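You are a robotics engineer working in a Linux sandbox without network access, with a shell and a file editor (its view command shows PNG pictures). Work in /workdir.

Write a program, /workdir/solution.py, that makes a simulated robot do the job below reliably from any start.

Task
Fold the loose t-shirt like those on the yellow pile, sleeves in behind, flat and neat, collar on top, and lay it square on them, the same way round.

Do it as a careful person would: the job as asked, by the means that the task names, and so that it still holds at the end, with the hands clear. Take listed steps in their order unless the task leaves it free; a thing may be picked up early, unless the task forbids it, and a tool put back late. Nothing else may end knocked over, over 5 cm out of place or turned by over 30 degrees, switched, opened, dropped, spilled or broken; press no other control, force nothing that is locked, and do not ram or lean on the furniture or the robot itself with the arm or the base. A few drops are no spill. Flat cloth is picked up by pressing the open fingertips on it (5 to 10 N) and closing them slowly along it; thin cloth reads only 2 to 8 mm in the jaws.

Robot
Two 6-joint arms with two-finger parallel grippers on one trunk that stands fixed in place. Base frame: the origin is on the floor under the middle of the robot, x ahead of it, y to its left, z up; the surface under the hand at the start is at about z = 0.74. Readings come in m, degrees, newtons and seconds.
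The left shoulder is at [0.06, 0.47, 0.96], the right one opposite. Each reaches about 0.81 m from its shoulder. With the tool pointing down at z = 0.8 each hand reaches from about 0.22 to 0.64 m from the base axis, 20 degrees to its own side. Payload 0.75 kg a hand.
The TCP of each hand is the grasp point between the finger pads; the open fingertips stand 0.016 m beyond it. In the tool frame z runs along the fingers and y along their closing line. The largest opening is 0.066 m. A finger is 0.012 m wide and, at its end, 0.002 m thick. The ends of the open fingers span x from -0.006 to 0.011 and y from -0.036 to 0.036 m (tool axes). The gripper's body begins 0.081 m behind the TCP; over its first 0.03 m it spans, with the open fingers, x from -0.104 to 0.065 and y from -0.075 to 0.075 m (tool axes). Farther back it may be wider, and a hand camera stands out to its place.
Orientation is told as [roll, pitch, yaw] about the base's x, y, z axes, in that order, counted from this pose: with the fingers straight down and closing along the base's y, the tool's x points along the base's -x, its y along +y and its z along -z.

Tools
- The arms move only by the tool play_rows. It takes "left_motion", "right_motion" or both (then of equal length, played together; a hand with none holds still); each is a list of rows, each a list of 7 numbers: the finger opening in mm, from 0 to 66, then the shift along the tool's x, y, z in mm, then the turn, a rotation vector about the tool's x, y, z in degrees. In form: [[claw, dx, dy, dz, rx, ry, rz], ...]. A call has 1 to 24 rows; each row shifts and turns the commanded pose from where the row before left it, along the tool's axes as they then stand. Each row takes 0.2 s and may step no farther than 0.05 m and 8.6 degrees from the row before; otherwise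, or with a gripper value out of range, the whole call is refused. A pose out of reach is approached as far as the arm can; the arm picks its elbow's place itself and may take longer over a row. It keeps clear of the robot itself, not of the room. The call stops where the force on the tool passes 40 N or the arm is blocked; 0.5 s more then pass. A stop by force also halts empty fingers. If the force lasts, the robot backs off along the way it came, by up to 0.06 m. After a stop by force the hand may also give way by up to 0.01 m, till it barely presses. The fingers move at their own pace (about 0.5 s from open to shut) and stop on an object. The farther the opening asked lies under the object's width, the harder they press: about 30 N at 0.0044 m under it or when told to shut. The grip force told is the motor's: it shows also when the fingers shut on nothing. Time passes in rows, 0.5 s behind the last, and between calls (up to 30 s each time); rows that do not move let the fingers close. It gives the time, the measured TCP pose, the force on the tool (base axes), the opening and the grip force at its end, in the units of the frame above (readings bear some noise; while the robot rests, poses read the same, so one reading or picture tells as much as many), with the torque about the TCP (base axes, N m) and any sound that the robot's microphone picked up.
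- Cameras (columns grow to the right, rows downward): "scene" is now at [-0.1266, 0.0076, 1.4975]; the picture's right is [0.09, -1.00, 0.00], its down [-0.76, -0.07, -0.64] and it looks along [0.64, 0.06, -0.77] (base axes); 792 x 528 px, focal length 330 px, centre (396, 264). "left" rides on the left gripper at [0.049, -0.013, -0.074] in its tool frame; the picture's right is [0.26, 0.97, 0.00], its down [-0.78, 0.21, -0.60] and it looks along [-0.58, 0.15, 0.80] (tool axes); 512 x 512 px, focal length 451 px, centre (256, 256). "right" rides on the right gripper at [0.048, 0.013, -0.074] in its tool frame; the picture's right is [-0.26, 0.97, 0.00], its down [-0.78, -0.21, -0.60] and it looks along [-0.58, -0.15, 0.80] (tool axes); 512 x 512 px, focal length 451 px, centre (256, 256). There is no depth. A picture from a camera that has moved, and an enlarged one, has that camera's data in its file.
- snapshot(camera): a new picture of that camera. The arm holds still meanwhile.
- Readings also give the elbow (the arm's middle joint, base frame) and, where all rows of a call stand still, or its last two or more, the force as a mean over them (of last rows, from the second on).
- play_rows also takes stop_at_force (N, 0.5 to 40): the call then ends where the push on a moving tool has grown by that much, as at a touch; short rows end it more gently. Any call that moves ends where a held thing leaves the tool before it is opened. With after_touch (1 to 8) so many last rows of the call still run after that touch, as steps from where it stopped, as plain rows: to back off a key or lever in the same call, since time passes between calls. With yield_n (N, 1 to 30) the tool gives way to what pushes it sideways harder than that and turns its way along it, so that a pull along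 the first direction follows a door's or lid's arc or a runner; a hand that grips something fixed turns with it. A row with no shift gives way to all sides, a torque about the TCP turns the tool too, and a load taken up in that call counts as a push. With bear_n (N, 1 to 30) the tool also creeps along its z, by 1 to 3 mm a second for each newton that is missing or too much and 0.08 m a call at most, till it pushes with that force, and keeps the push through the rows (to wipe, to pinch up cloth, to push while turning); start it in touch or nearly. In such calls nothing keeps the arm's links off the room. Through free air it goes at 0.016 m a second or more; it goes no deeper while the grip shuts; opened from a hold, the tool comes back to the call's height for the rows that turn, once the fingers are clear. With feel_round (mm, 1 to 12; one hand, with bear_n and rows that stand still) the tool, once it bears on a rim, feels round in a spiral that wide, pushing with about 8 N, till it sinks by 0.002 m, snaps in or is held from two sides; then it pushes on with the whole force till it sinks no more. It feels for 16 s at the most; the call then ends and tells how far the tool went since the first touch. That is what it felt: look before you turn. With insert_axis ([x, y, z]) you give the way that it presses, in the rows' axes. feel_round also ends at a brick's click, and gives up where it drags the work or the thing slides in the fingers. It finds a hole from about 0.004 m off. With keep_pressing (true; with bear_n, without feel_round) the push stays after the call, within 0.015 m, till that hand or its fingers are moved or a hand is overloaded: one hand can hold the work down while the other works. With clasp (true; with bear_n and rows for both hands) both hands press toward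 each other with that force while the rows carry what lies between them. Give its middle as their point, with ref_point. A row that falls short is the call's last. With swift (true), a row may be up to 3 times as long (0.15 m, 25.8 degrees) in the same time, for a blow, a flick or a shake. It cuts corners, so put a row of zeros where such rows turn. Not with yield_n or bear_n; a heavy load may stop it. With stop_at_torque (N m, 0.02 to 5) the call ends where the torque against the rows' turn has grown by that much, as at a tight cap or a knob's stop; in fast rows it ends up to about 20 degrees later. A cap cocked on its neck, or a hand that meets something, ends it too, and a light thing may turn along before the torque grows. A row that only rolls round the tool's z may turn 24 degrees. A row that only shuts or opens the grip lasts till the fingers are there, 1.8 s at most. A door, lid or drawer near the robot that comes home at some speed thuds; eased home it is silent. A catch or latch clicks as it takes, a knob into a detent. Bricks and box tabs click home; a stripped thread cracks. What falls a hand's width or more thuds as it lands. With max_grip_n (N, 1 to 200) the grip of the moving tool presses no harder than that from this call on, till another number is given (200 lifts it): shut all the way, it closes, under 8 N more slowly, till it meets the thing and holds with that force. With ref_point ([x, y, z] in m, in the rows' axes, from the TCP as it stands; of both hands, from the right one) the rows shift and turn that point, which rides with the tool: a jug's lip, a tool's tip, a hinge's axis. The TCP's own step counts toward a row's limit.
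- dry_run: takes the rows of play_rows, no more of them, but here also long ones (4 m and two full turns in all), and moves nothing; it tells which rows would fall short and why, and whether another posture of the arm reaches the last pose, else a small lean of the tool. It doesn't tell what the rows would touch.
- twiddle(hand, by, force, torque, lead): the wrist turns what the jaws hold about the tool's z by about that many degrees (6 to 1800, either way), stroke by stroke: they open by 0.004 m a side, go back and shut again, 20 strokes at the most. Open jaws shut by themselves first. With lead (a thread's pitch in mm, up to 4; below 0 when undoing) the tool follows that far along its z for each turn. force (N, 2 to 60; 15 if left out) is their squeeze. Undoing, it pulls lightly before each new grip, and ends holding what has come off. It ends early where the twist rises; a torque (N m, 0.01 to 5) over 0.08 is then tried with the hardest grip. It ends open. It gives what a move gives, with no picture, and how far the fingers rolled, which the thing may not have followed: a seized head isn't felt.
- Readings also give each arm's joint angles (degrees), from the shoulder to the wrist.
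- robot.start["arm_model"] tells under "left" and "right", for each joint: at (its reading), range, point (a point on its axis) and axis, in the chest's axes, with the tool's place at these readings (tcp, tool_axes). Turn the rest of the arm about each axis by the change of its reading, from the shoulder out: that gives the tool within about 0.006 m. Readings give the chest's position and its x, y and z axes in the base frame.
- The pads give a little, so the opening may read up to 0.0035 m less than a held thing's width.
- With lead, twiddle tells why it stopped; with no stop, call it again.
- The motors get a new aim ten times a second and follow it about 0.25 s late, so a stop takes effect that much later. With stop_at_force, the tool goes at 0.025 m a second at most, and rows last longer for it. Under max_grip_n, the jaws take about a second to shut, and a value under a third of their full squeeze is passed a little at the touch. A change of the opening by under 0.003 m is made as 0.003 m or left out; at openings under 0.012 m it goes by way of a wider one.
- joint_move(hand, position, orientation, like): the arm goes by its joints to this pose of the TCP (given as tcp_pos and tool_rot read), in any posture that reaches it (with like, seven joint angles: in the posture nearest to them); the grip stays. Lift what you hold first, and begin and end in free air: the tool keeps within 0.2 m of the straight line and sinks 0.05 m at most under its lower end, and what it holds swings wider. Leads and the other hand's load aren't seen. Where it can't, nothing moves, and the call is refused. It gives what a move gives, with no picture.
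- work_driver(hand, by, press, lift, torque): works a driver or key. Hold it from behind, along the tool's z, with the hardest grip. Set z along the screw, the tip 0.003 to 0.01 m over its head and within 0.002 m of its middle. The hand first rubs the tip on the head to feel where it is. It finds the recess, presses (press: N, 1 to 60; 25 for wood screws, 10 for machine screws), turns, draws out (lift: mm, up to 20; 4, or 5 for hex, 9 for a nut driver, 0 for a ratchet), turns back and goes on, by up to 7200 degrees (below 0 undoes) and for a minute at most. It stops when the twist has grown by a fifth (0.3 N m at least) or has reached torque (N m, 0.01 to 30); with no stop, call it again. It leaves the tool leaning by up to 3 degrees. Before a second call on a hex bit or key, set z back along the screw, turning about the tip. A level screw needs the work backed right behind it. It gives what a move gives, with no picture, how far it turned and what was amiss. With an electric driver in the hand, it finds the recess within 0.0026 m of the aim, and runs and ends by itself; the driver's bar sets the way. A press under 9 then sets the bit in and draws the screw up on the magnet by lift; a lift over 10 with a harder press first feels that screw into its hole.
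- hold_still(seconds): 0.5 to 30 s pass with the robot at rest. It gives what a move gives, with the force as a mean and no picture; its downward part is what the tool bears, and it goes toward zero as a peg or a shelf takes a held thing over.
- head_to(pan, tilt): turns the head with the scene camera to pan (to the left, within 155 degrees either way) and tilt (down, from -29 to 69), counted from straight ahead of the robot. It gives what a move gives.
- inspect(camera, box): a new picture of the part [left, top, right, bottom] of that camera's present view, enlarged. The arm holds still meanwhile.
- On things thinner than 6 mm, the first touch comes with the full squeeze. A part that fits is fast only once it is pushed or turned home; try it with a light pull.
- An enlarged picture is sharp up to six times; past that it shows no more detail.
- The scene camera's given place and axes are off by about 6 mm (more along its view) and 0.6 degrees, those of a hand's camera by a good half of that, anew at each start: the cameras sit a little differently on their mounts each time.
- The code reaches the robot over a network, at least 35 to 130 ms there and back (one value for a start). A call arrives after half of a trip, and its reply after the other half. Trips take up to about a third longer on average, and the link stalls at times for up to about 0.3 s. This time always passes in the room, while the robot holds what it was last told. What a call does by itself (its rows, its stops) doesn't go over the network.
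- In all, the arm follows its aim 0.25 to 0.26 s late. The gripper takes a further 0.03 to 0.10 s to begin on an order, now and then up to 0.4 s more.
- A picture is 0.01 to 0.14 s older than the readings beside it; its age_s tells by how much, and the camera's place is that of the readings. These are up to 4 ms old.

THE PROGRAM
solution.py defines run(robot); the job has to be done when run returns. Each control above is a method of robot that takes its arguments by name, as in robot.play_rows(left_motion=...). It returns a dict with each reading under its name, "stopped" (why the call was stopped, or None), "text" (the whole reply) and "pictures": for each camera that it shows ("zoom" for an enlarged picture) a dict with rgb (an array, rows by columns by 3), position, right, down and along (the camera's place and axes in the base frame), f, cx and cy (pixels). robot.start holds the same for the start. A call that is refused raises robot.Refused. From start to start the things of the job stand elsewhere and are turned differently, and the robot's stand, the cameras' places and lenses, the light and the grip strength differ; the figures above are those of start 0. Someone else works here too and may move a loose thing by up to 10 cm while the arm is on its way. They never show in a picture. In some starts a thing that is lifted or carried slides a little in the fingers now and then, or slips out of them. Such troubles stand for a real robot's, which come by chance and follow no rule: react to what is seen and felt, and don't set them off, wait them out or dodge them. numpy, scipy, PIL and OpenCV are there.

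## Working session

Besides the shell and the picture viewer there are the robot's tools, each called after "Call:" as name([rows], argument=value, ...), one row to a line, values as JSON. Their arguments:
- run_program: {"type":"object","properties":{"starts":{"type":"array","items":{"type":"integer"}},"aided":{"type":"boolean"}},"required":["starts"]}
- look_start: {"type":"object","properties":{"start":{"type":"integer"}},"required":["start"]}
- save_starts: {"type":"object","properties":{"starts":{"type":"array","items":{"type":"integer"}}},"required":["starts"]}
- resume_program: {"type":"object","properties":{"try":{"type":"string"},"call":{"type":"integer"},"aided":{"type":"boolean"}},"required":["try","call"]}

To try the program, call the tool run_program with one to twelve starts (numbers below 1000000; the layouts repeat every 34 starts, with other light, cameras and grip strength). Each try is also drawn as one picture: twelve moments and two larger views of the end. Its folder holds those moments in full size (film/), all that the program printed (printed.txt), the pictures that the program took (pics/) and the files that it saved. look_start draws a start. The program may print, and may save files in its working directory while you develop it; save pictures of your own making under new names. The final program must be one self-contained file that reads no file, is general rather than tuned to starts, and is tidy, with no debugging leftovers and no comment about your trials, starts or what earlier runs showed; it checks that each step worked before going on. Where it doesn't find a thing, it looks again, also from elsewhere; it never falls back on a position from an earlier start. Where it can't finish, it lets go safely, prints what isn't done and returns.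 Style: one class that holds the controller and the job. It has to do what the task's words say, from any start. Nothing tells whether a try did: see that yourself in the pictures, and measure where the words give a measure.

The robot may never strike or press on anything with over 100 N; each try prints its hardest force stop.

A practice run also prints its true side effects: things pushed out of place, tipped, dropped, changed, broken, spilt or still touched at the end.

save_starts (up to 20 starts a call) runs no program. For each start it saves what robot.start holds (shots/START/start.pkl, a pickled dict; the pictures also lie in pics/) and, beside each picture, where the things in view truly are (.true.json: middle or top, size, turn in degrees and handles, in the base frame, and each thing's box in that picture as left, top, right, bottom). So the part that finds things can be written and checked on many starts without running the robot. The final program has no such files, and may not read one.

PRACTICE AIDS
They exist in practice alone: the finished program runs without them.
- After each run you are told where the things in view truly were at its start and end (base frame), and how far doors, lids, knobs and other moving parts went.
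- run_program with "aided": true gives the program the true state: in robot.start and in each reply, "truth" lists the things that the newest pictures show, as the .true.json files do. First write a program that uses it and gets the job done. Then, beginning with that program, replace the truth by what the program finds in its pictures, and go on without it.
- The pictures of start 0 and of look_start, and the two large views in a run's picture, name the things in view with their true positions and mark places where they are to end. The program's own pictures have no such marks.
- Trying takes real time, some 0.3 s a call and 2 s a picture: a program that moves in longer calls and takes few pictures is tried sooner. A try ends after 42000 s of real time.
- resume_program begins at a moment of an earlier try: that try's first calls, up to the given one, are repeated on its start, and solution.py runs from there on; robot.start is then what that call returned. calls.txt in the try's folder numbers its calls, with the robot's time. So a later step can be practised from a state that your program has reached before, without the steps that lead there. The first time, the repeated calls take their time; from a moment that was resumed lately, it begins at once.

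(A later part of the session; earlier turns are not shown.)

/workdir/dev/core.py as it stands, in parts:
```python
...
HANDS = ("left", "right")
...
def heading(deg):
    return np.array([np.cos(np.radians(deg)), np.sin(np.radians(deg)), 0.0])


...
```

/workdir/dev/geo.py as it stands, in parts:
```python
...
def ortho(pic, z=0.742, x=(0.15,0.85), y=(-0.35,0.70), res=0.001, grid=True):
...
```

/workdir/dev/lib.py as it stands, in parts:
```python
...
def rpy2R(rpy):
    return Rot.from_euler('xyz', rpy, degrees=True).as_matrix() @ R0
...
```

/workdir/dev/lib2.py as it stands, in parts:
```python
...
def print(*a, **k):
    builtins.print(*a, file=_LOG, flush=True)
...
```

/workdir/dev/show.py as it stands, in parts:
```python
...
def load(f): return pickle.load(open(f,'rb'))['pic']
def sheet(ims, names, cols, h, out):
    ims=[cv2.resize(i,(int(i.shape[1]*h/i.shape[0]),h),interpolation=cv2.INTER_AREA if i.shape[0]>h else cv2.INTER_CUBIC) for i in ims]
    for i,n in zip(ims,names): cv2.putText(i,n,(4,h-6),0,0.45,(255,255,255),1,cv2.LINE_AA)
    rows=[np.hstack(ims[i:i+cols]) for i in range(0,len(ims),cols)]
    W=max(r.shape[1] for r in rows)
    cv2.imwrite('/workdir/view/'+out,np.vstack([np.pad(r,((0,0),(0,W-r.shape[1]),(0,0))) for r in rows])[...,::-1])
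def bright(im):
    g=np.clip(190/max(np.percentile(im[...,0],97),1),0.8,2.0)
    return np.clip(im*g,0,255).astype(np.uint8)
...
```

View /workdir/view/a.png

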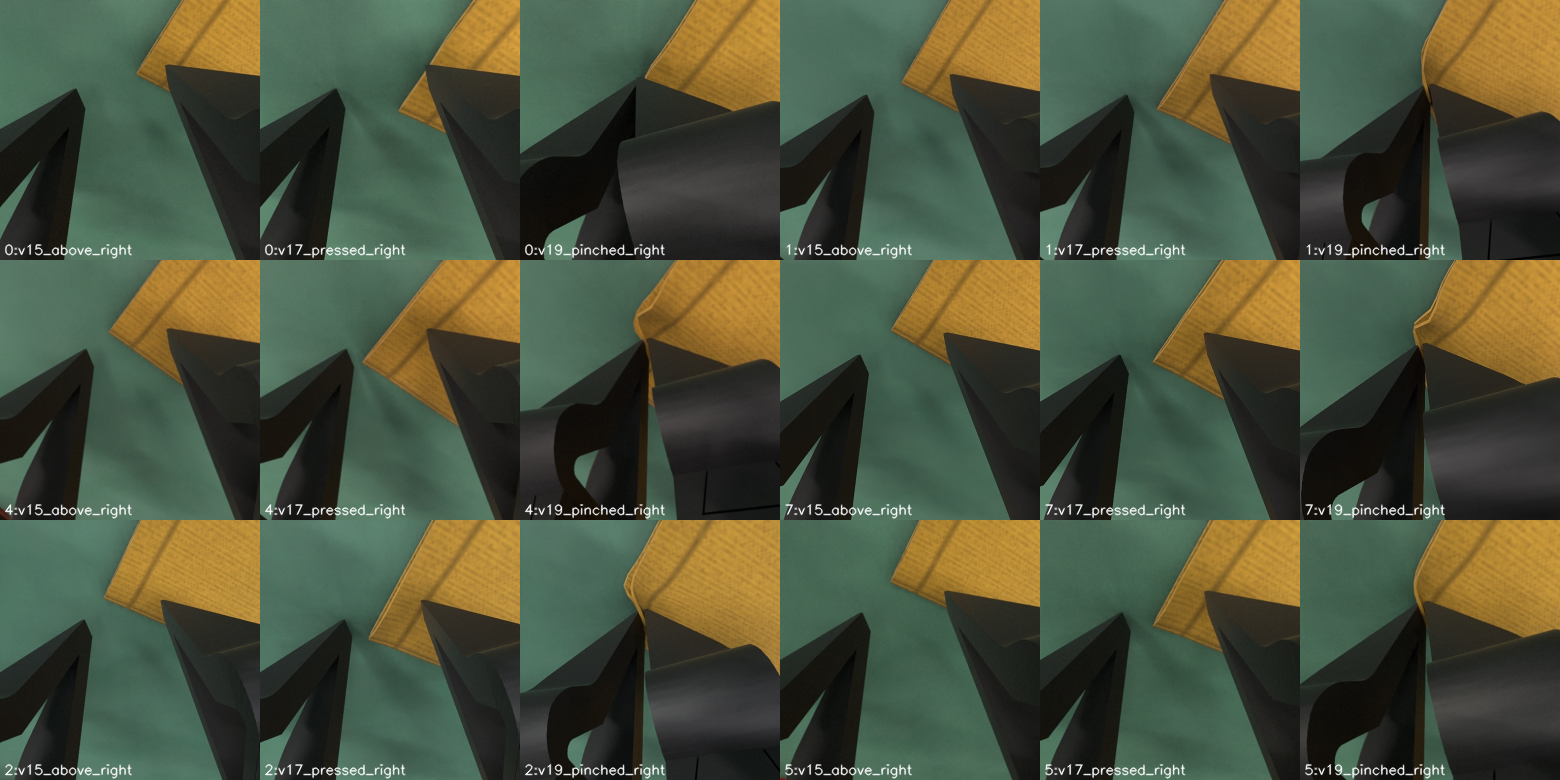

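```bash
cd /workdir/dev; python3 show.py a.png 9 200 raw '007_start[124578]/v1[468]_*left' '007_start1[01]/v1[468]_*left' '007_start[147]/v2[0-2]_*left' '007_start[124]/v0[579]_*left'; grep -E "aim left" ../runs/007_start{1,4,7,11}/log.txt; grep "^mount" ../runs/007_start*/log.txt | tr '\n' ' ' | sed 's/..\/runs\/007_//g; s/\/log.txt:mount//g'
```

```text
../runs/007_start1/log.txt:aim left 71 [-19.   12.6] [-19.   12.6] 0.0 1.0
../runs/007_start1/log.txt:aim left 66 [6. 6.] [-13.   18.6] -0.39 1.0
../runs/007_start1/log.txt:aim left 77 [ 4.  -7.2] [-9.  11.4] 3.78 1.0
../runs/007_start1/log.txt:aim left 83 [ 0.39 -2.14] [-8.6  9.3] 1.4699999999999998 0.96
../runs/007_start4/log.txt:aim left 88 [-4.2 -1.3] [-4.2 -1.3] 2.64 1.0
../runs/007_start4/log.txt:aim left 56 [-4.  0.] [-8.2 -1.3] 3.39 1.0
../runs/007_start4/log.txt:aim left 71 [11.9 -1.9] [ 3.7 -3.2] 7.800000000000002 1.0
../runs/007_start4/log.txt:aim left 69 [ 5. -1.] [ 8.7 -4.2] 8.61 1.0
../runs/007_start7/log.txt:aim left 86 [-7.4  9. ] [-7.4  9. ] -0.75 1.0
../runs/007_start7/log.txt:aim left 39 [-9.7 -2.3] [-17.1   6.7] -1.1400000000000001 1.0
../runs/007_start7/log.txt:aim left 77 [ 2.   -1.64] [-15.1   5.1] 6.75 1.0
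../runs/007_start7/log.txt:aim left 67 [ 6. -2.] [-9.1  3.1] 7.5 1.0
../runs/007_start11/log.txt:aim left 76 [ 4.5 13. ] [ 4.5 13. ] -0.36 1.0
../runs/007_start11/log.txt:aim left 53 [-4.7 -2.7] [-0.3 10.3] -4.86 1.0
../runs/007_start11/log.txt:aim left 74 [-1.2  6.4] [-1.5 16.7] 9.75 1.0
../runs/007_start11/log.txt:aim left 72 [-4.   5.8] [-5.5 22.4] 15.0 0.97
../runs/007_start11/log.txt:aim left 73 [-8.5  0.5] [-8.8 10.8] 0.39 0.84
../runs/007_start11/log.txt:aim left 60 [-1.   4.2] [-9.8 15. ] -3.36 1.0
start0 left [[ 1.14  -2.983]] start0 right [[-0.506  0.361]] start1 left [[ 3.2 -2. ]] start1 right [[-2.127 -1.827]] start10 left [[1.768 0.328]] start10 right [[ 1.3 -6.8]] start11 left [[ 1.414 -2.614]] start11 right [[ 0.024 -1.501]] start2 left [[ 5.2 -4.4]] start2 right [[ 0.7 -5.7]] start3 left [[ 1.887 -2.518]] start3 right [[-4.6 -0.9]] start4 left [[ 2.349 -2.062]] start4 right [[-1.755 -1.357]] start5 left [[ 2.3 -3.2]] start5 right [[-0.929 -2.496]] start6 left [[ 0.449 -2.848]] start6 right [[-5.9 -5.3]] start7 left [[ 2.289 -2.925]] start7 right [[ 0.966 -2.329]] start8 left [[ 0.924 -0.069]] start8 right [[-1.2 -4.4]] start9 left [[ 0.382 -2.74 ]] start9 right [[-0.27   1.901]] 
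```

View /workdir/view/a.png

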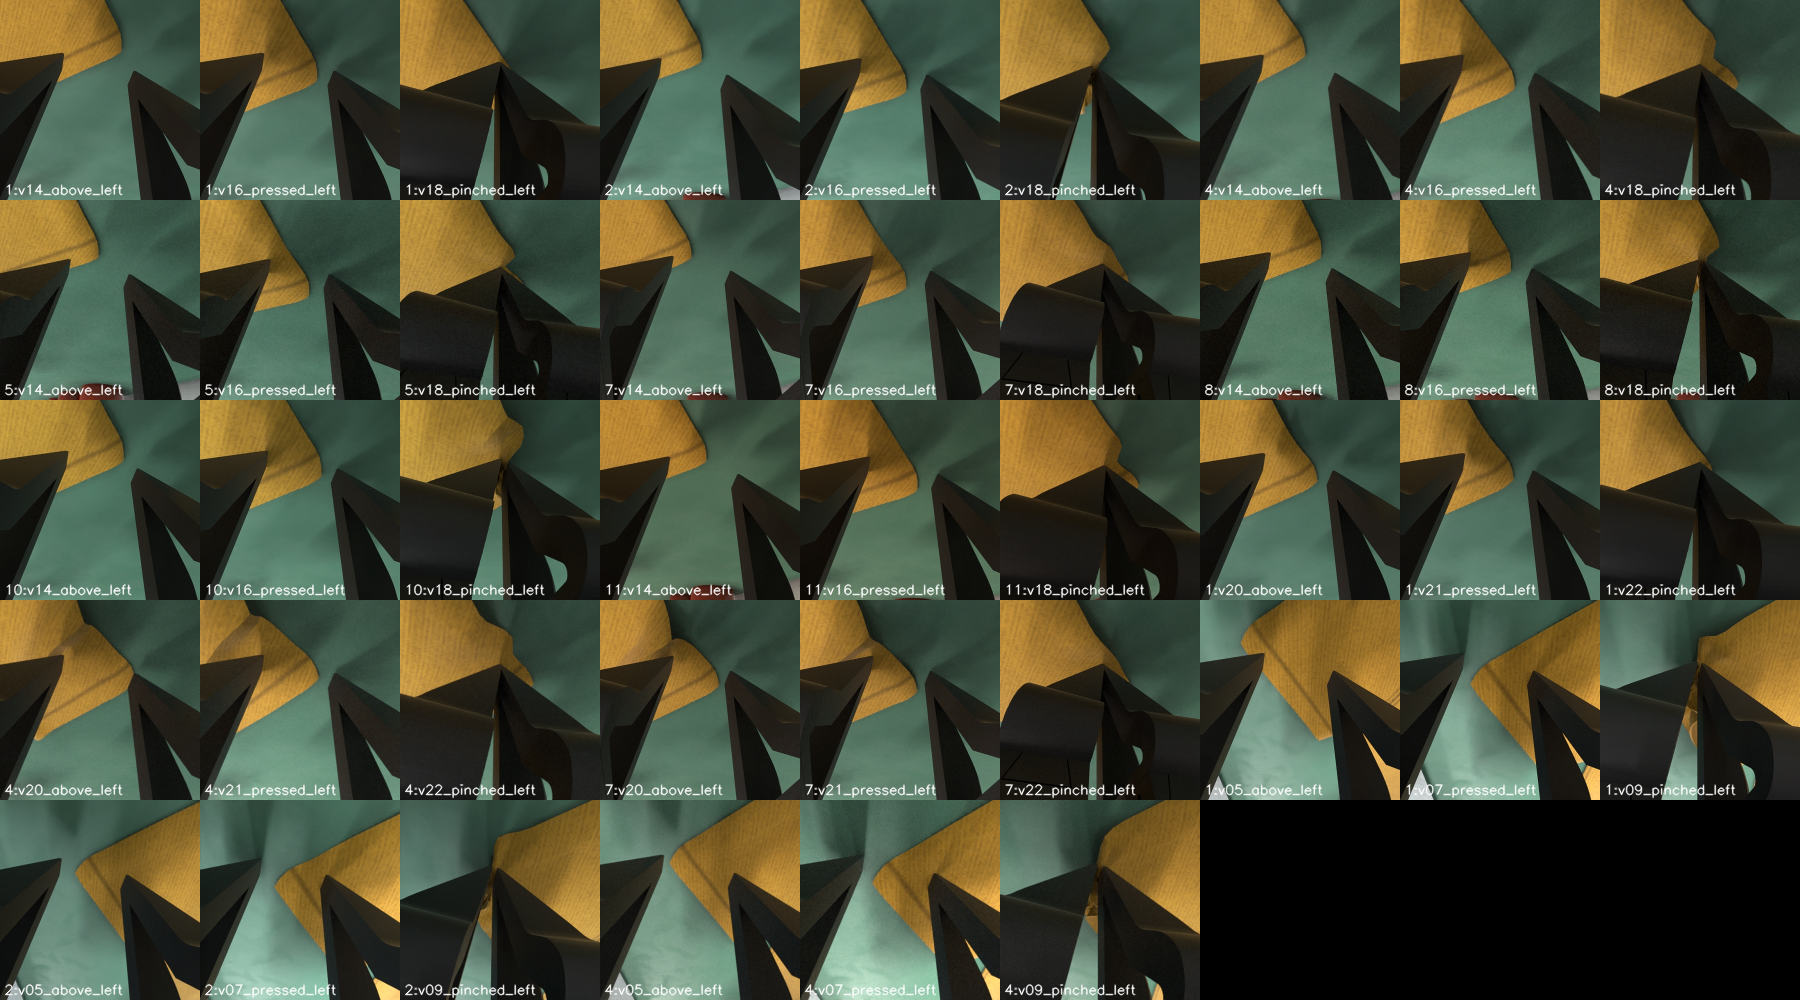

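```bash
cd /workdir/dev; cat > t5.py <<'E'
import glob,pickle,sys
from core import *
from lib import rpy2R
run=sys.argv[1]; rows=[]
for d in sorted(glob.glob(f'/workdir/runs/{run}_start*'),key=lambda d:int(d.split('start')[1].split('_')[0])):
    stage=''; last={}
    for f in sorted(glob.glob(d+'/v*.pkl'),key=lambda f:int(f.split('/')[-1][1:].split('_')[0])):
        n=f.split('/')[-1][:-4].split('_')
        if n[1] in('turned','nearer','round','fetched'): stage=n[1]
        if n[1] in('pressed','pinched'):
            r=pickle.load(open(f,'rb'))['read']; h=n[2]; R=rpy2R(r[h+'_tool_rot'])
            out={'turned':180,'nearer':0,'round':20,'fetched':20}[stage]
            y=R[:,1]*np.sign(R[:,1]@heading(out)); tilt=-np.degrees(np.arcsin(y[2]))
            if n[1]=='pressed': last[h]=(tilt,r[h+'_wrist_force'][2],np.degrees(np.arccos(-R[2,2])))
            else: rows.append((stage,h,d.split('start')[1],last[h],tilt,r[h+'_wrist_force'][2],r[h+'_finger_gap']*1000))
for st in('turned','nearer','round','fetched'):
  for h in HANDS:
    print(st,h,' '.join(f"{r[2]}:[{r[3][0]:.1f},{r[4]:.1f} F{r[3][1]:.0f} L{r[3][2]:.0f}]{r[6]:.1f}" for r in rows if r[:2]==(st,h)))
E
python3 t5.py 007; python3 show.py a.png 7 250 ortho '007_start[258]/v[2-9]*[edf]' '007_start1[01]/v[2-9]*[edf]' 2>&1 | tail -1; ls ../runs/007_start2/*.pkl | xargs -n1 basename | tr '\n' ' '
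```

```text
turned left 0:[0.8,1.4 F6 L1]2.8 1:[0.2,0.6 F4 L0]2.2 2:[1.2,1.3 F11 L1]2.5 3:[1.1,1.6 F15 L1]2.3 4:[0.9,1.5 F10 L1]2.6 5:[1.0,1.3 F8 L1]1.9 6:[0.8,1.5 F14 L1]2.2 7:[0.9,1.4 F9 L1]2.1 8:[1.0,1.4 F8 L1]2.3 9:[0.8,1.5 F12 L1]2.7 10:[1.2,1.8 F12 L1]2.7 11:[1.1,1.4 F8 L1]2.4
turned right 0:[1.2,1.6 F10 L1]2.4 1:[1.5,1.8 F8 L2]2.5 2:[1.3,1.6 F7 L1]2.5 3:[1.5,2.1 F8 L2]2.6 4:[1.7,2.3 F10 L2]2.9 5:[1.2,1.4 F5 L1]2.3 6:[1.3,1.7 F6 L1]2.4 7:[1.2,1.9 F6 L1]2.6 8:[1.3,1.8 F6 L1]2.5 9:[1.2,1.8 F6 L1]2.7 10:[1.1,1.6 F5 L1]3.1 11:[1.3,1.9 F10 L1]2.4
nearer left 0:[-0.2,-0.4 F6 L23]1.8 1:[-0.3,0.0 F2 L9]0.0 1:[-0.0,0.1 F2 L8]0.0 1:[-0.1,0.1 F1 L9]0.0 2:[-0.3,-0.4 F7 L11]2.0 3:[-0.3,-0.2 F8 L20]0.0 3:[-0.0,-0.6 F8 L20]0.0 3:[-0.7,-0.7 F12 L21]0.0 4:[-0.5,-0.4 F6 L8]0.0 4:[-0.9,-1.0 F11 L8]0.0 4:[-1.8,-1.8 F6 L9]0.0 5:[-0.1,-0.0 F8 L10]0.0 5:[-0.1,-0.1 F4 L10]1.7 6:[-0.4,-0.5 F4 L22]0.0 6:[-0.3,-0.3 F5 L22]0.0 6:[-0.1,-0.4 F10 L22]0.0 7:[-0.8,-0.7 F10 L11]0.0 7:[-0.5,-0.7 F8 L10]0.0 7:[-0.7,-0.7 F7 L11]0.0 8:[-3.8,-4.0 F7 L15]2.1 9:[-2.1,-2.4 F12 L28]0.0 9:[-2.0,-2.4 F11 L28]0.0 9:[-8.3,-8.3 F12 L35]0.0 10:[-0.6,-0.8 F8 L11]2.5 11:[-0.4,-0.5 F4 L11]0.0 11:[-0.1,-0.3 F10 L11]0.0 11:[0.3,-0.4 F8 L11]3.0
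nearer right 0:[0.4,0.6 F8 L1]0.0 0:[0.4,0.3 F14 L1]0.0 0:[0.5,0.6 F13 L1]0.0 1:[0.1,0.4 F7 L1]2.0 2:[0.4,0.5 F4 L1]2.5 3:[0.3,0.7 F8 L1]0.0 3:[0.7,0.4 F19 L1]0.0 3:[0.5,0.4 F17 L1]0.0 4:[0.4,0.5 F11 L1]1.8 5:[0.2,0.1 F2 L1]1.9 6:[0.1,0.4 F8 L1]0.0 6:[0.4,0.3 F13 L1]1.3 7:[0.1,0.1 F3 L1]1.8 8:[0.0,0.1 F6 L1]2.3 9:[0.4,-0.1 F10 L1]0.0 9:[0.6,-0.1 F17 L1]0.0 9:[0.6,-0.1 F18 L1]0.0 10:[0.3,0.4 F5 L1]2.4 11:[0.2,0.3 F10 L1]2.4
round left 2:[0.4,0.9 F7 L44]2.5 5:[0.3,0.9 F8 L44]2.5 8:[1.5,1.5 F-1 L33]2.7 10:[0.9,0.7 F6 L47]3.5 11:[0.2,0.5 F4 L39]1.8
round right 2:[0.1,0.5 F3 L48]2.2 5:[0.4,0.6 F2 L44]2.3 8:[-13.2,-13.2 F-0 L75]0.0 8:[-12.7,-12.7 F4 L75]0.0 8:[-13.2,-12.8 F1 L75]0.0 10:[-3.0,-2.6 F3 L54]3.4 11:[0.3,0.3 F7 L48]3.0
fetched left 2:[0.7,1.0 F6 L29]5.5 5:[-0.1,-0.3 F3 L34]6.8 10:[0.7,0.9 F8 L29]9.1 11:[-0.4,-0.1 F2 L33]13.5
fetched right 2:[-0.1,-0.0 F8 L29]4.0 5:[-0.7,-0.9 F8 L34]6.5 10:[0.0,0.5 F7 L30]10.4 11:[-1.2,-1.6 F17 L34]14.4
v01_start.pkl v02_mount_left.pkl v03_mount_right.pkl v04_turned.pkl v05_above_left.pkl v06_above_right.pkl v07_pressed_left.pkl v08_pressed_right.pkl v09_pinched_left.pkl v10_pinched_right.pkl v11_held.pkl v12_side.pkl v13_nearer.pkl v14_above_left.pkl v15_above_right.pkl v16_pressed_left.pkl v17_pressed_right.pkl v18_pinched_left.pkl v19_pinched_right.pkl v20_held.pkl v21_side.pkl v22_round.pkl v23_above_left.pkl v24_above_right.pkl v25_pressed_left.pkl v26_pressed_right.pkl v27_pinched_left.pkl v28_pinched_right.pkl v29_held.pkl v30_half.pkl v31_pile_left.pkl v32_pile_left.pkl v33_fetched.pkl v34_above_left.pkl v35_above_right.pkl v36_pressed_left.pkl v37_pressed_right.pkl v38_pinched_left.pkl v39_pinched_right.pkl v40_hang.pkl v41_over.pkl v42_laid.pkl v43_stack.pkl v44_stack.pkl v45_stack.pkl 
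```

View /workdir/view/a.png

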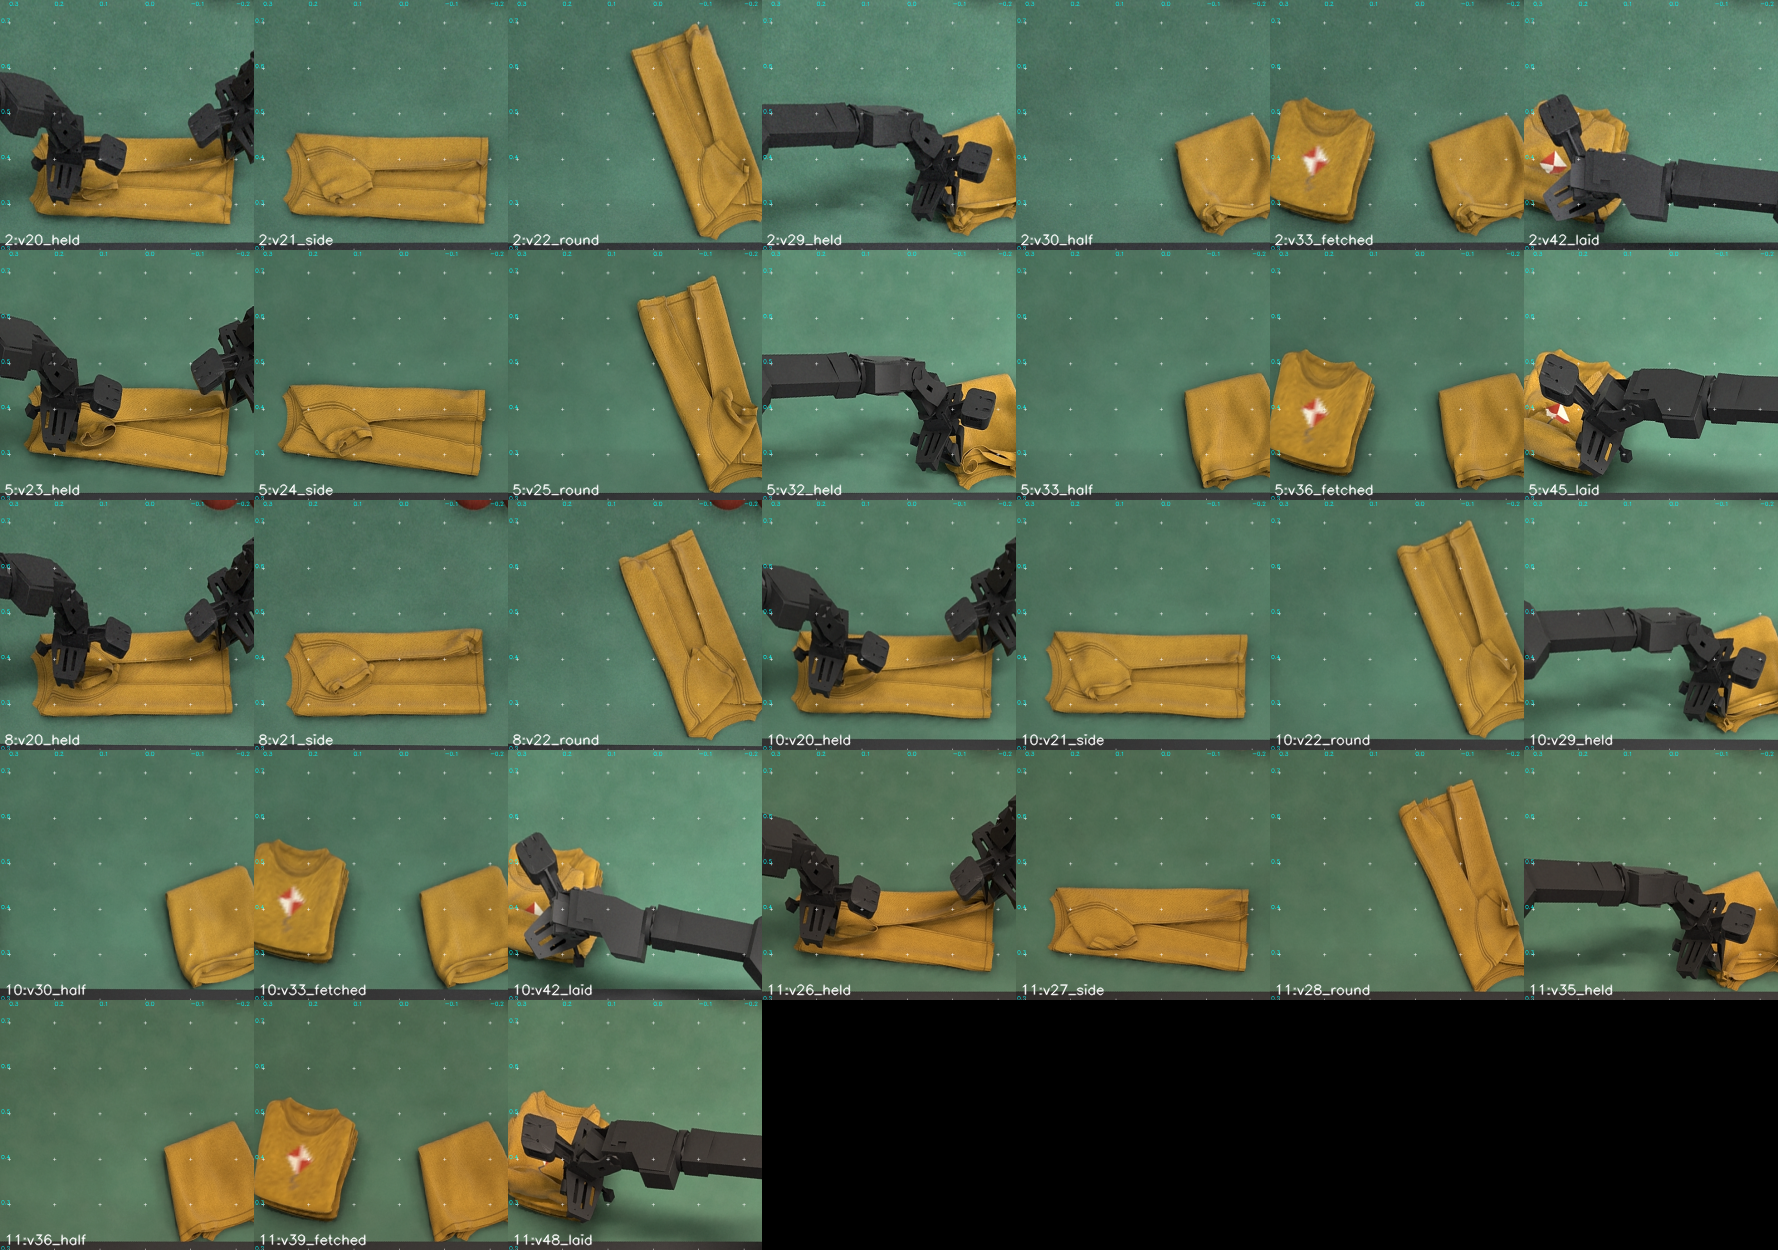

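```bash
cd /workdir/dev; cat > crop.py <<'E'
"""crop.py out cols size half z patterns: ortho crops centred on the true loose shirt (or top pile)"""
import sys,glob,pickle,numpy as np
from show import *
out,cols,size,half,z=sys.argv[1],int(sys.argv[2]),int(sys.argv[3]),float(sys.argv[4]),float(sys.argv[5])
files=[f for p in sys.argv[6:] for f in sorted(glob.glob('/workdir/runs/'+p+'.pkl'),key=lambda f:(int(f.split('/')[-2].split('start')[1].split('_')[0]),f))]
ims=[]
for f in files:
    d=pickle.load(open(f,'rb')); T=[t for t in d['truth'] or [] if 'loose' in t['name']]
    c=T[0]['centre'] if T else d['outline'].mean(0)
    ims.append(bright(ortho(d['pic'],z=z,x=(c[0]-half,c[0]+half),y=(c[1]-half,c[1]+half),res=2*half/size)))
sheet(ims,[f.split('/')[-2].split('start')[-1]+':'+f.split('/')[-1][:-4] for f in files],cols,size,out)
E
python3 crop.py a.png 4 400 0.2 0.815 '007_start*/v*_stack'; for s in 2 11; do awk '/ half /{f=1} f' ../runs/007_start$s/log.txt | cut -c1-330 | grep -v "^aim\|^pressed"; done
```

```text
== v30 half call=61 t=121 real=2120
   truth {'centre': [0.366, -0.152, 0.752], 'corners': [[0.244, -0.104, 0.749], [0.294, -0.287, 0.749], [0.483, -0.204, 0.751], [0.427, -0.04, 0.756]], 'top_z': 0.785, 'own_corners': [[0.24, -0.124, 0.756], [0.294, -0.287, 0.749], [0.329, -0.101, 0.748], [0.372, -0.211, 0.757]], 'lies_open': 0.28, 'neck': [0.268, -0.188, 0.742]}
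   piles [([0.478, 0.44, 0.792], 1), ([0.485, 0.434, 0.771], 2), ([0.487, 0.438, 0.75], -1)]
pile [ 0.472  0.453 -0.821] [0.187 0.168 0.063] 0.0032942945544439774
  #62 n=8 l:[0.474 0.451 0.829] e=[ 2 -2  5] F=[1 1 2] g=61.5  
  #64 n=19 l:[0.371 0.204 0.813] e=[ -4   4 -11] F=[-1  1 -4] g=61.5  
  #66 n=2 l:[0.372 0.203 0.864] e=[ -3   3 -10] F=[-1  0 -3] g=61.5  
  #67 n=8 l:[0.278 0.49  1.039] e=[-2  0 -6] F=[ 0 -1 -4] g=37.7 r:[ 0.3   -0.3    1.035] e=[0 0 0] F=[ 0  1 -1] g=38.2  
== v33 fetched call=68 t=132 real=2155
   truth {'centre': [0.366, -0.152, 0.752], 'corners': [[0.244, -0.104, 0.749], [0.294, -0.287, 0.749], [0.483, -0.204, 0.751], [0.427, -0.04, 0.756]], 'top_z': 0.785, 'own_corners': [[0.24, -0.124, 0.756], [0.294, -0.287, 0.749], [0.329, -0.101, 0.748], [0.372, -0.211, 0.757]], 'lies_open': 0.28, 'neck': [0.268, -0.188, 0.742]}
   piles [([0.377, 0.191, 0.792], -14), ([0.379, 0.178, 0.771], -12), ([0.385, 0.184, 0.75], -15)]
pile [  0.372   0.202 -14.057] [0.187 0.168 0.063] 0.002988631021468967
packet [ 0.461 -0.117 18.925] [-216.8  103.7 -204.7 -103.5    2.1  -98.9   -2.1   98.9]
  #69 n=15 l:[ 0.409 -0.048  0.791] e=[1 1 5] F=[-2  5  1] g=49.8 r:[ 0.463 -0.211  0.795] e=[1 4 9] F=[1 0 2] g=50.3  
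  #72 n=5 l:[ 0.419 -0.049  0.75 ] e=[ 3 -6 15] F=[ 0 -2  6] g=49.5 r:[ 0.468 -0.199  0.747] e=[ 5  5 12] F=[-2 -2  8] g=50.3  
  #75 n=10 l:[ 0.417 -0.053  0.75 ] e=[ 1 -9 16] F=[ 2 -7  5] g=5.5 r:[ 0.465 -0.194  0.747] e=[ 2 10 12] F=[-2  3  7] g=4.0  
  #78 n=10 l:[ 0.42  -0.052  0.989] e=[-1  0  1] F=[-5 10 -4] g=5.3 r:[ 0.458 -0.194  0.977] e=[ -3   1 -10] F=[-1  1 -3] g=3.7  
== v40 hang call=79 t=145 real=2353
   truth {'centre': [0.429, -0.113, 0.904], 'corners': [[0.34, -0.036, 0.828], [0.421, -0.243, 0.808], [0.466, -0.229, 0.907], [0.393, -0.008, 0.821]], 'top_z': 1.006, 'own_corners': [[0.368, -0.014, 0.819], [0.431, -0.246, 0.805], [0.413, -0.061, 0.87], [0.437, -0.145, 0.852]], 'lies_open': 0.12, 'neck': [0.428, -0.089, 0.793]}
   piles [([0.377, 0.191, 0.792], -14), ([0.379, 0.178, 0.771], -12), ([0.385, 0.184, 0.75], -15)]
  #80 n=17 l:[0.529 0.235 0.982] e=[  0  -6 -11] F=[ 6 -4  0] g=5.0 r:[0.48  0.093 0.996] e=[-1  0  3] F=[-5 -7 -2] g=3.7  
== v41 over call=81 t=150 real=2429
   truth {'centre': [0.502, 0.17, 0.909], 'corners': [[0.42, 0.067, 0.819], [0.465, 0.061, 0.919], [0.533, 0.267, 0.827], [0.471, 0.274, 0.83]], 'top_z': 1.013, 'own_corners': [[0.505, 0.279, 0.81], [0.42, 0.067, 0.819], [0.52, 0.208, 0.865], [0.497, 0.137, 0.856]], 'lies_open': 0.11, 'neck': [0.515, 0.171, 0.797]}
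   piles [([0.377, 0.191, 0.792], -14), ([0.379, 0.178, 0.771], -12), ([0.385, 0.184, 0.75], -15)]
  #82 n=15 l:[0.305 0.292 0.84 ] e=[ 2 -5  8] F=[ 1 -1  2] g=5.0 r:[0.257 0.152 0.842] e=[ 3  2 10] F=[1 3 2] g=3.7  
== v42 laid call=83 t=153 real=2522
   truth {'centre': [0.332, 0.216, 0.814], 'corners': [[0.243, 0.115, 0.82], [0.418, 0.1, 0.814], [0.465, 0.261, 0.804], [0.298, 0.332, 0.808]], 'top_z': 0.857, 'own_corners': [[0.399, 0.288, 0.756], [0.366, 0.092, 0.776], [0.393, 0.228, 0.817], [0.368, 0.18, 0.807]], 'lies_open': 0.3, 'neck': [0.445, 0.208, 0.804]}
   piles [([0.377, 0.191, 0.792], -14), ([0.379, 0.178, 0.771], -12), ([0.385, 0.184, 0.75], -15)]
  #84 n=6 l:[0.291 0.3   0.907] e=[-4  0 -5] F=[ 0  0 -4] g=32.0 r:[0.247 0.149 0.885] e=[  1  -3 -27] F=[ 1  1 -3] g=31.8  
  #85 n=11 l:[0.277 0.489 1.043] e=[-3 -1 -2] F=[-3  0 -4] g=38.0 r:[ 0.301 -0.296  1.033] e=[ 1  4 -2] F=[5 2 1] g=37.7  
== v43 stack call=86 t=159 real=2597
   truth {'centre': [0.326, 0.217, 0.807], 'corners': [[0.241, 0.115, 0.792], [0.416, 0.1, 0.815], [0.441, 0.296, 0.791], [0.247, 0.318, 0.792]], 'top_z': 0.829, 'own_corners': [[0.397, 0.288, 0.756], [0.367, 0.092, 0.776], [0.393, 0.228, 0.816], [0.367, 0.18, 0.807]], 'lies_open': 0.33, 'neck': [0.444, 0.208, 0.804]}
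   piles [([0.377, 0.191, 0.792], -14), ([0.379, 0.178, 0.771], -12), ([0.385, 0.184, 0.75], -15)]
pile [  0.348   0.21  -10.813] [0.197 0.185 0.092] 0.0075389151524239174
push 90 [0.099 0.254] 9.991801386295549 0.029056274706883076
  #87 n=24 l:[0.328 0.166 0.746] e=[-3 -2 -5] F=[ 2 -9  0] g=62.2  
  #88 n=19 l:[0.441 0.318 0.927] e=[  0   1 -14] F=[ 0  1 -3] g=62.0  
  #89 n=15 l:[0.28  0.491 1.038] e=[ 0  1 -7] F=[ 1  0 -3] g=38.0 r:[ 0.3   -0.299  1.033] e=[ 0  1 -2] F=[2 2 0] g=37.7  
== v44 stack call=90 t=173 real=2713
   truth {'centre': [0.399, 0.464, 0.806], 'corners': [[0.293, 0.534, 0.789], [0.358, 0.34, 0.789], [0.523, 0.383, 0.816], [0.483, 0.576, 0.791]], 'top_z': 0.828, 'own_corners': [[0.445, 0.554, 0.756], [0.485, 0.36, 0.779], [0.459, 0.497, 0.816], [0.451, 0.442, 0.807]], 'lies_open': 0.32, 'neck': [0.514, 0.493, 0.804]}
   piles [([0.457, 0.456, 0.792], 5), ([0.464, 0.455, 0.771], 6), ([0.468, 0.454, 0.75], 3)]
pile [0.425 0.471 6.718] [0.197 0.178 0.091] 0.006439617203472426
push 0 [ 0.046 -0.02 ] -7.539727847843778 0.06
  #91 n=22 l:[0.279 0.51  0.839] e=[ -39   -5 -102] F=[0 2 1] g=62.0  ["left hand out of reach, approached as far as the arm can: row 9 (row 9: the arm can't take that pose from this posture; short by 0.015 m and 0.0 degrees)"]
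  #92 n=6 l:[0.272 0.509 0.835] e=[  -8   19 -210] F=[ 2 -1 -1] g=58.0 r:[ 0.3   -0.299  1.034] e=[ 0  1 -1] F=[2 1 0] g=37.7  ["left hand out of reach, approached as far as the arm can: row 1 (row 1: the arm can't take that pose from this posture; short by 0.016 m and 7.0 degrees)"]
  #93 n=6 l:[0.277 0.49  1.048] e=[-3  0  3] F=[-3  0 -4] g=38.0 r:[ 0.3   -0.301  1.034] e=[ 0 -1 -1] F=[ 1  2 -2] g=37.7  
== v45 stack call=94 t=180 real=2729
   truth {'centre': [0.399, 0.464, 0.806], 'corners': [[0.293, 0.534, 0.789], [0.358, 0.34, 0.789], [0.523, 0.383, 0.816], [0.483, 0.576, 0.791]], 'top_z': 0.828, 'own_corners': [[0.445, 0.554, 0.756], [0.485, 0.36, 0.779], [0.459, 0.497, 0.816], [0.451, 0.442, 0.807]], 'lies_open': 0.32, 'neck': [0.514, 0.493, 0.804]}
   piles [([0.457, 0.456, 0.792], 5), ([0.464, 0.455, 0.771], 6), ([0.468, 0.454, 0.75], 3)]
pile [0.425 0.471 6.744] [0.197 0.178 0.091] 0.006484300998647402
== v36 half call=73 t=146 real=2670
   truth {'centre': [0.355, -0.151, 0.754], 'corners': [[0.213, -0.08, 0.745], [0.282, -0.286, 0.745], [0.471, -0.192, 0.762], [0.412, -0.041, 0.762]], 'top_z': 0.776, 'own_corners': [[0.224, -0.112, 0.749], [0.272, -0.257, 0.743], [0.327, -0.148, 0.753], [0.36, -0.206, 0.762]], 'lies_open': 0.28, 'neck': [0.256, -0.195, 0.742]}
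   piles [([0.466, 0.507, 0.792], 0), ([0.472, 0.501, 0.771], 1), ([0.475, 0.505, 0.75], -1)]
pile [ 0.462  0.504 -2.108] [0.188 0.168 0.061] 0.003413407036055731
  #74 n=8 l:[0.462 0.501 0.831] e=[ 0 -3  7] F=[1 0 2] g=61.5  
  #76 n=21 l:[0.373 0.205 0.811] e=[ -2   5 -13] F=[ 0  1 -2] g=61.5  
  #78 n=2 l:[0.372 0.204 0.861] e=[ -3   4 -13] F=[-1  1 -4] g=61.5  
  #79 n=8 l:[0.278 0.489 1.04 ] e=[-2 -1 -5] F=[ 0  0 -3] g=38.1 r:[ 0.3   -0.301  1.036] e=[ 0 -1  1] F=[ 0  0 -1] g=38.4  
== v39 fetched call=80 t=157 real=2710
   truth {'centre': [0.355, -0.151, 0.754], 'corners': [[0.213, -0.08, 0.745], [0.282, -0.286, 0.745], [0.471, -0.192, 0.762], [0.412, -0.041, 0.762]], 'top_z': 0.776, 'own_corners': [[0.224, -0.112, 0.749], [0.272, -0.257, 0.743], [0.327, -0.148, 0.753], [0.36, -0.206, 0.762]], 'lies_open': 0.28, 'neck': [0.256, -0.195, 0.742]}
   piles [([0.379, 0.203, 0.792], -13), ([0.381, 0.19, 0.771], -12), ([0.387, 0.197, 0.75], -15)]
pile [  0.376   0.202 -13.727] [0.188 0.168 0.061] 0.0029731998130731944
packet [ 0.449 -0.12  16.14 ] [-219.5  107.7 -208.1 -108.2    7.7  -84.8   -7.7   84.8]
  #81 n=16 l:[ 0.399 -0.059  0.788] e=[3 2 2] F=[-4  6  0] g=62.1 r:[ 0.448 -0.179  0.795] e=[0 4 9] F=[-2 -1  2] g=62.4  
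  #84 n=5 l:[ 0.395 -0.054  0.742] e=[ 2 -2  7] F=[0 1 2] g=62.1 r:[ 0.449 -0.175  0.755] e=[ 6  7 20] F=[-2 -3 17] g=62.4  
  #87 n=12 l:[ 0.394 -0.053  0.74 ] e=[ 2 -1  5] F=[0 1 1] g=13.5 r:[ 0.45  -0.174  0.753] e=[ 7  8 18] F=[-1 -1  5] g=14.4 stopped in row 10 (right hand): the held thing left the tool; the commanded pose is now the measured one ['stopped in row 10 (right hand): the held thing left the tool; the commanded pose is now the measure
  #90 n=10 l:[ 0.399 -0.049  0.956] e=[ -5   1 -21] F=[ 0  0 -3] g=6.6 r:[ 0.436 -0.178  0.964] e=[ -4  -1 -14] F=[ 0  1 -4] g=7.2  
== v46 hang call=91 t=172 real=3004
   truth {'centre': [0.419, -0.124, 0.886], 'corners': [[0.336, -0.05, 0.818], [0.4, -0.22, 0.788], [0.461, -0.184, 0.855], [0.39, -0.042, 0.955]], 'top_z': 0.991, 'own_corners': [[0.376, -0.048, 0.796], [0.418, -0.212, 0.781], [0.417, -0.114, 0.839], [0.426, -0.18, 0.876]], 'lies_open': 0.08, 'neck': [0.446, -0.124, 0.759]}
   piles [([0.379, 0.203, 0.792], -13), ([0.381, 0.19, 0.771], -12), ([0.387, 0.197, 0.75], -15)]
  #92 n=17 l:[0.518 0.245 0.978] e=[  2   0 -10] F=[ 7 -1 -1] g=6.3 r:[0.492 0.116 0.987] e=[-1 -1 -1] F=[-8 -9 -3] g=7.2  
== v47 over call=93 t=176 real=3069
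   truth {'centre': [0.501, 0.168, 0.907], 'corners': [[0.434, 0.109, 0.818], [0.506, 0.095, 0.854], [0.526, 0.247, 0.925], [0.482, 0.267, 0.827]], 'top_z': 1.014, 'own_corners': [[0.512, 0.247, 0.811], [0.459, 0.098, 0.806], [0.503, 0.165, 0.852], [0.476, 0.118, 0.893]], 'lies_open': 0.09, 'neck': [0.523, 0.146, 0.783]}
   piles [([0.379, 0.203, 0.792], -13), ([0.381, 0.19, 0.771], -12), ([0.387, 0.197, 0.75], -15)]
  #94 n=15 l:[0.298 0.296 0.837] e=[ 4 -3  5] F=[1 0 2] g=6.3 r:[0.276 0.171 0.836] e=[4 0 4] F=[1 2 2] g=7.2  
== v48 laid call=95 t=180 real=3138
   truth {'centre': [0.347, 0.214, 0.819], 'corners': [[0.257, 0.157, 0.814], [0.45, 0.11, 0.812], [0.49, 0.247, 0.81], [0.302, 0.313, 0.817]], 'top_z': 0.863, 'own_corners': [[0.437, 0.279, 0.816], [0.395, 0.09, 0.814], [0.407, 0.207, 0.813], [0.344, 0.141, 0.811]], 'lies_open': 0.26, 'neck': [0.469, 0.178, 0.804]}
   piles [([0.379, 0.203, 0.792], -13), ([0.381, 0.19, 0.771], -12), ([0.387, 0.197, 0.75], -15)]
  #96 n=6 l:[0.282 0.3   0.909] e=[-5 -1 -3] F=[ 0 -1 -3] g=32.4 r:[0.265 0.17  0.878] e=[  1  -3 -34] F=[ 0  0 -3] g=32.1  
  #97 n=11 l:[0.273 0.489 1.043] e=[-7 -1 -2] F=[-3 -1 -4] g=38.4 r:[ 0.3   -0.293  1.035] e=[0 7 0] F=[4 3 2] g=38.1  
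== v49 stack call=98 t=190 real=3318
   truth {'centre': [0.345, 0.215, 0.816], 'corners': [[0.235, 0.166, 0.811], [0.451, 0.11, 0.811], [0.49, 0.247, 0.81], [0.277, 0.319, 0.829]], 'top_z': 0.843, 'own_corners': [[0.438, 0.279, 0.815], [0.395, 0.09, 0.814], [0.407, 0.207, 0.813], [0.346, 0.141, 0.811]], 'lies_open': 0.29, 'neck': [0.469, 0.179, 0.804]}
   piles [([0.379, 0.203, 0.792], -13), ([0.381, 0.19, 0.771], -12), ([0.387, 0.197, 0.75], -15)]
pile [  0.368   0.207 -14.619] [0.198 0.177 0.082] 0.0059102787776040035
push 90 [0.05  0.308] 12.511022045012837 0.007783045494923429
  #99 n=24 l:[0.362 0.174 0.748] e=[-5 -9 -3] F=[ 1 -9  2] g=60.3  
  #100 n=20 l:[0.446 0.369 0.928] e=[ -3   1 -13] F=[-1  0 -3] g=60.3  
  #101 n=15 l:[0.279 0.489 1.037] e=[-1 -1 -8] F=[ 0 -1 -3] g=39.3 r:[ 0.298 -0.296  1.035] e=[-2  4  0] F=[2 3 0] g=38.1  
== v50 stack call=102 t=204 real=3572
   truth {'centre': [0.427, 0.499, 0.816], 'corners': [[0.331, 0.426, 0.809], [0.554, 0.42, 0.811], [0.561, 0.562, 0.81], [0.337, 0.585, 0.827]], 'top_z': 0.843, 'own_corners': [[0.504, 0.581, 0.814], [0.504, 0.387, 0.813], [0.489, 0.504, 0.812], [0.444, 0.426, 0.811]], 'lies_open': 0.29, 'neck': [0.556, 0.491, 0.804]}
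   piles [([0.463, 0.494, 0.792], 0), ([0.469, 0.489, 0.771], 1), ([0.471, 0.492, 0.75], 0)]
pile [ 0.455  0.497 -3.317] [0.198 0.178 0.076] 0.00624039667788006
```

View /workdir/view/a.png

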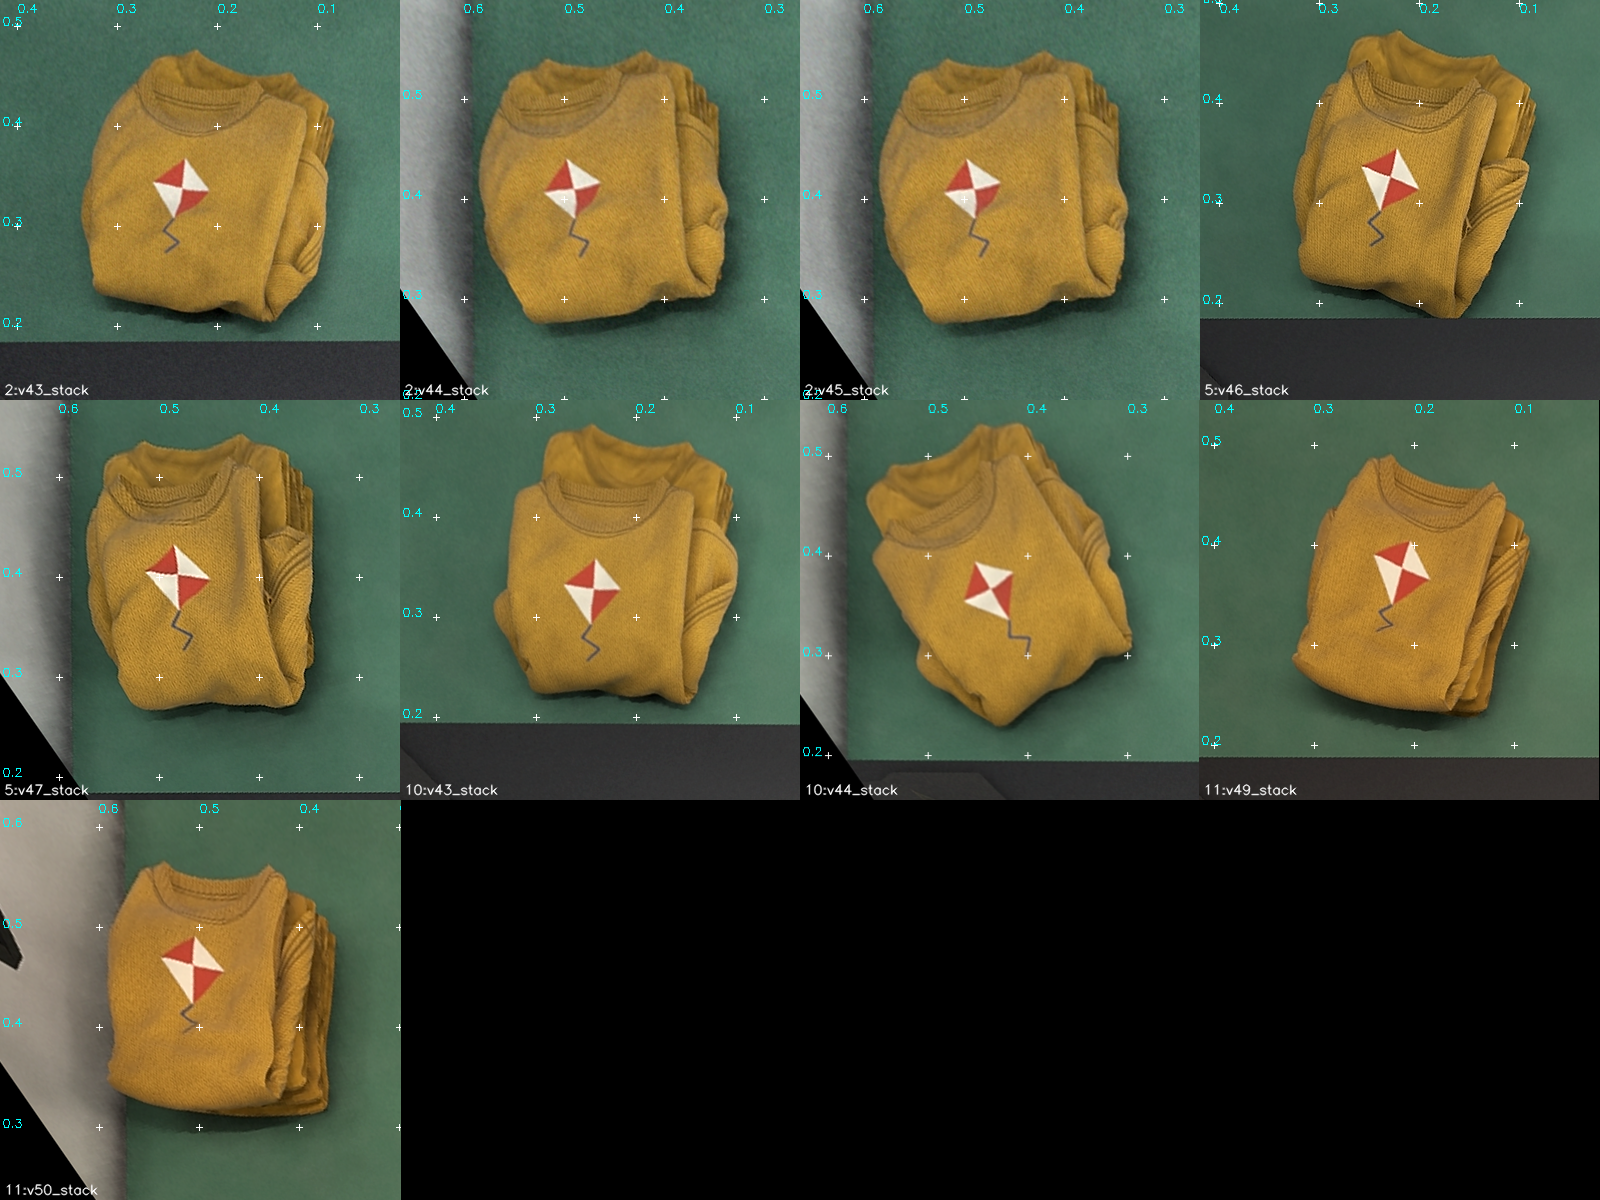

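```bash
cd /workdir/dev; python3 crop.py a.png 4 380 0.19 0.76 '007_start*/v*_half' '007_start*/v*_round' ; python3 show.py b.png 8 220 raw '007_start2/v2[3-8]*' '007_start2/v3[6-7]*' '007_start11/v29*' '007_start11/v3[0-4]*' '007_start11/v4[2-3]*' '007_start10/v2[3-8]*' '007_start10/v3[6-7]*'
```

```text
(no output)
```

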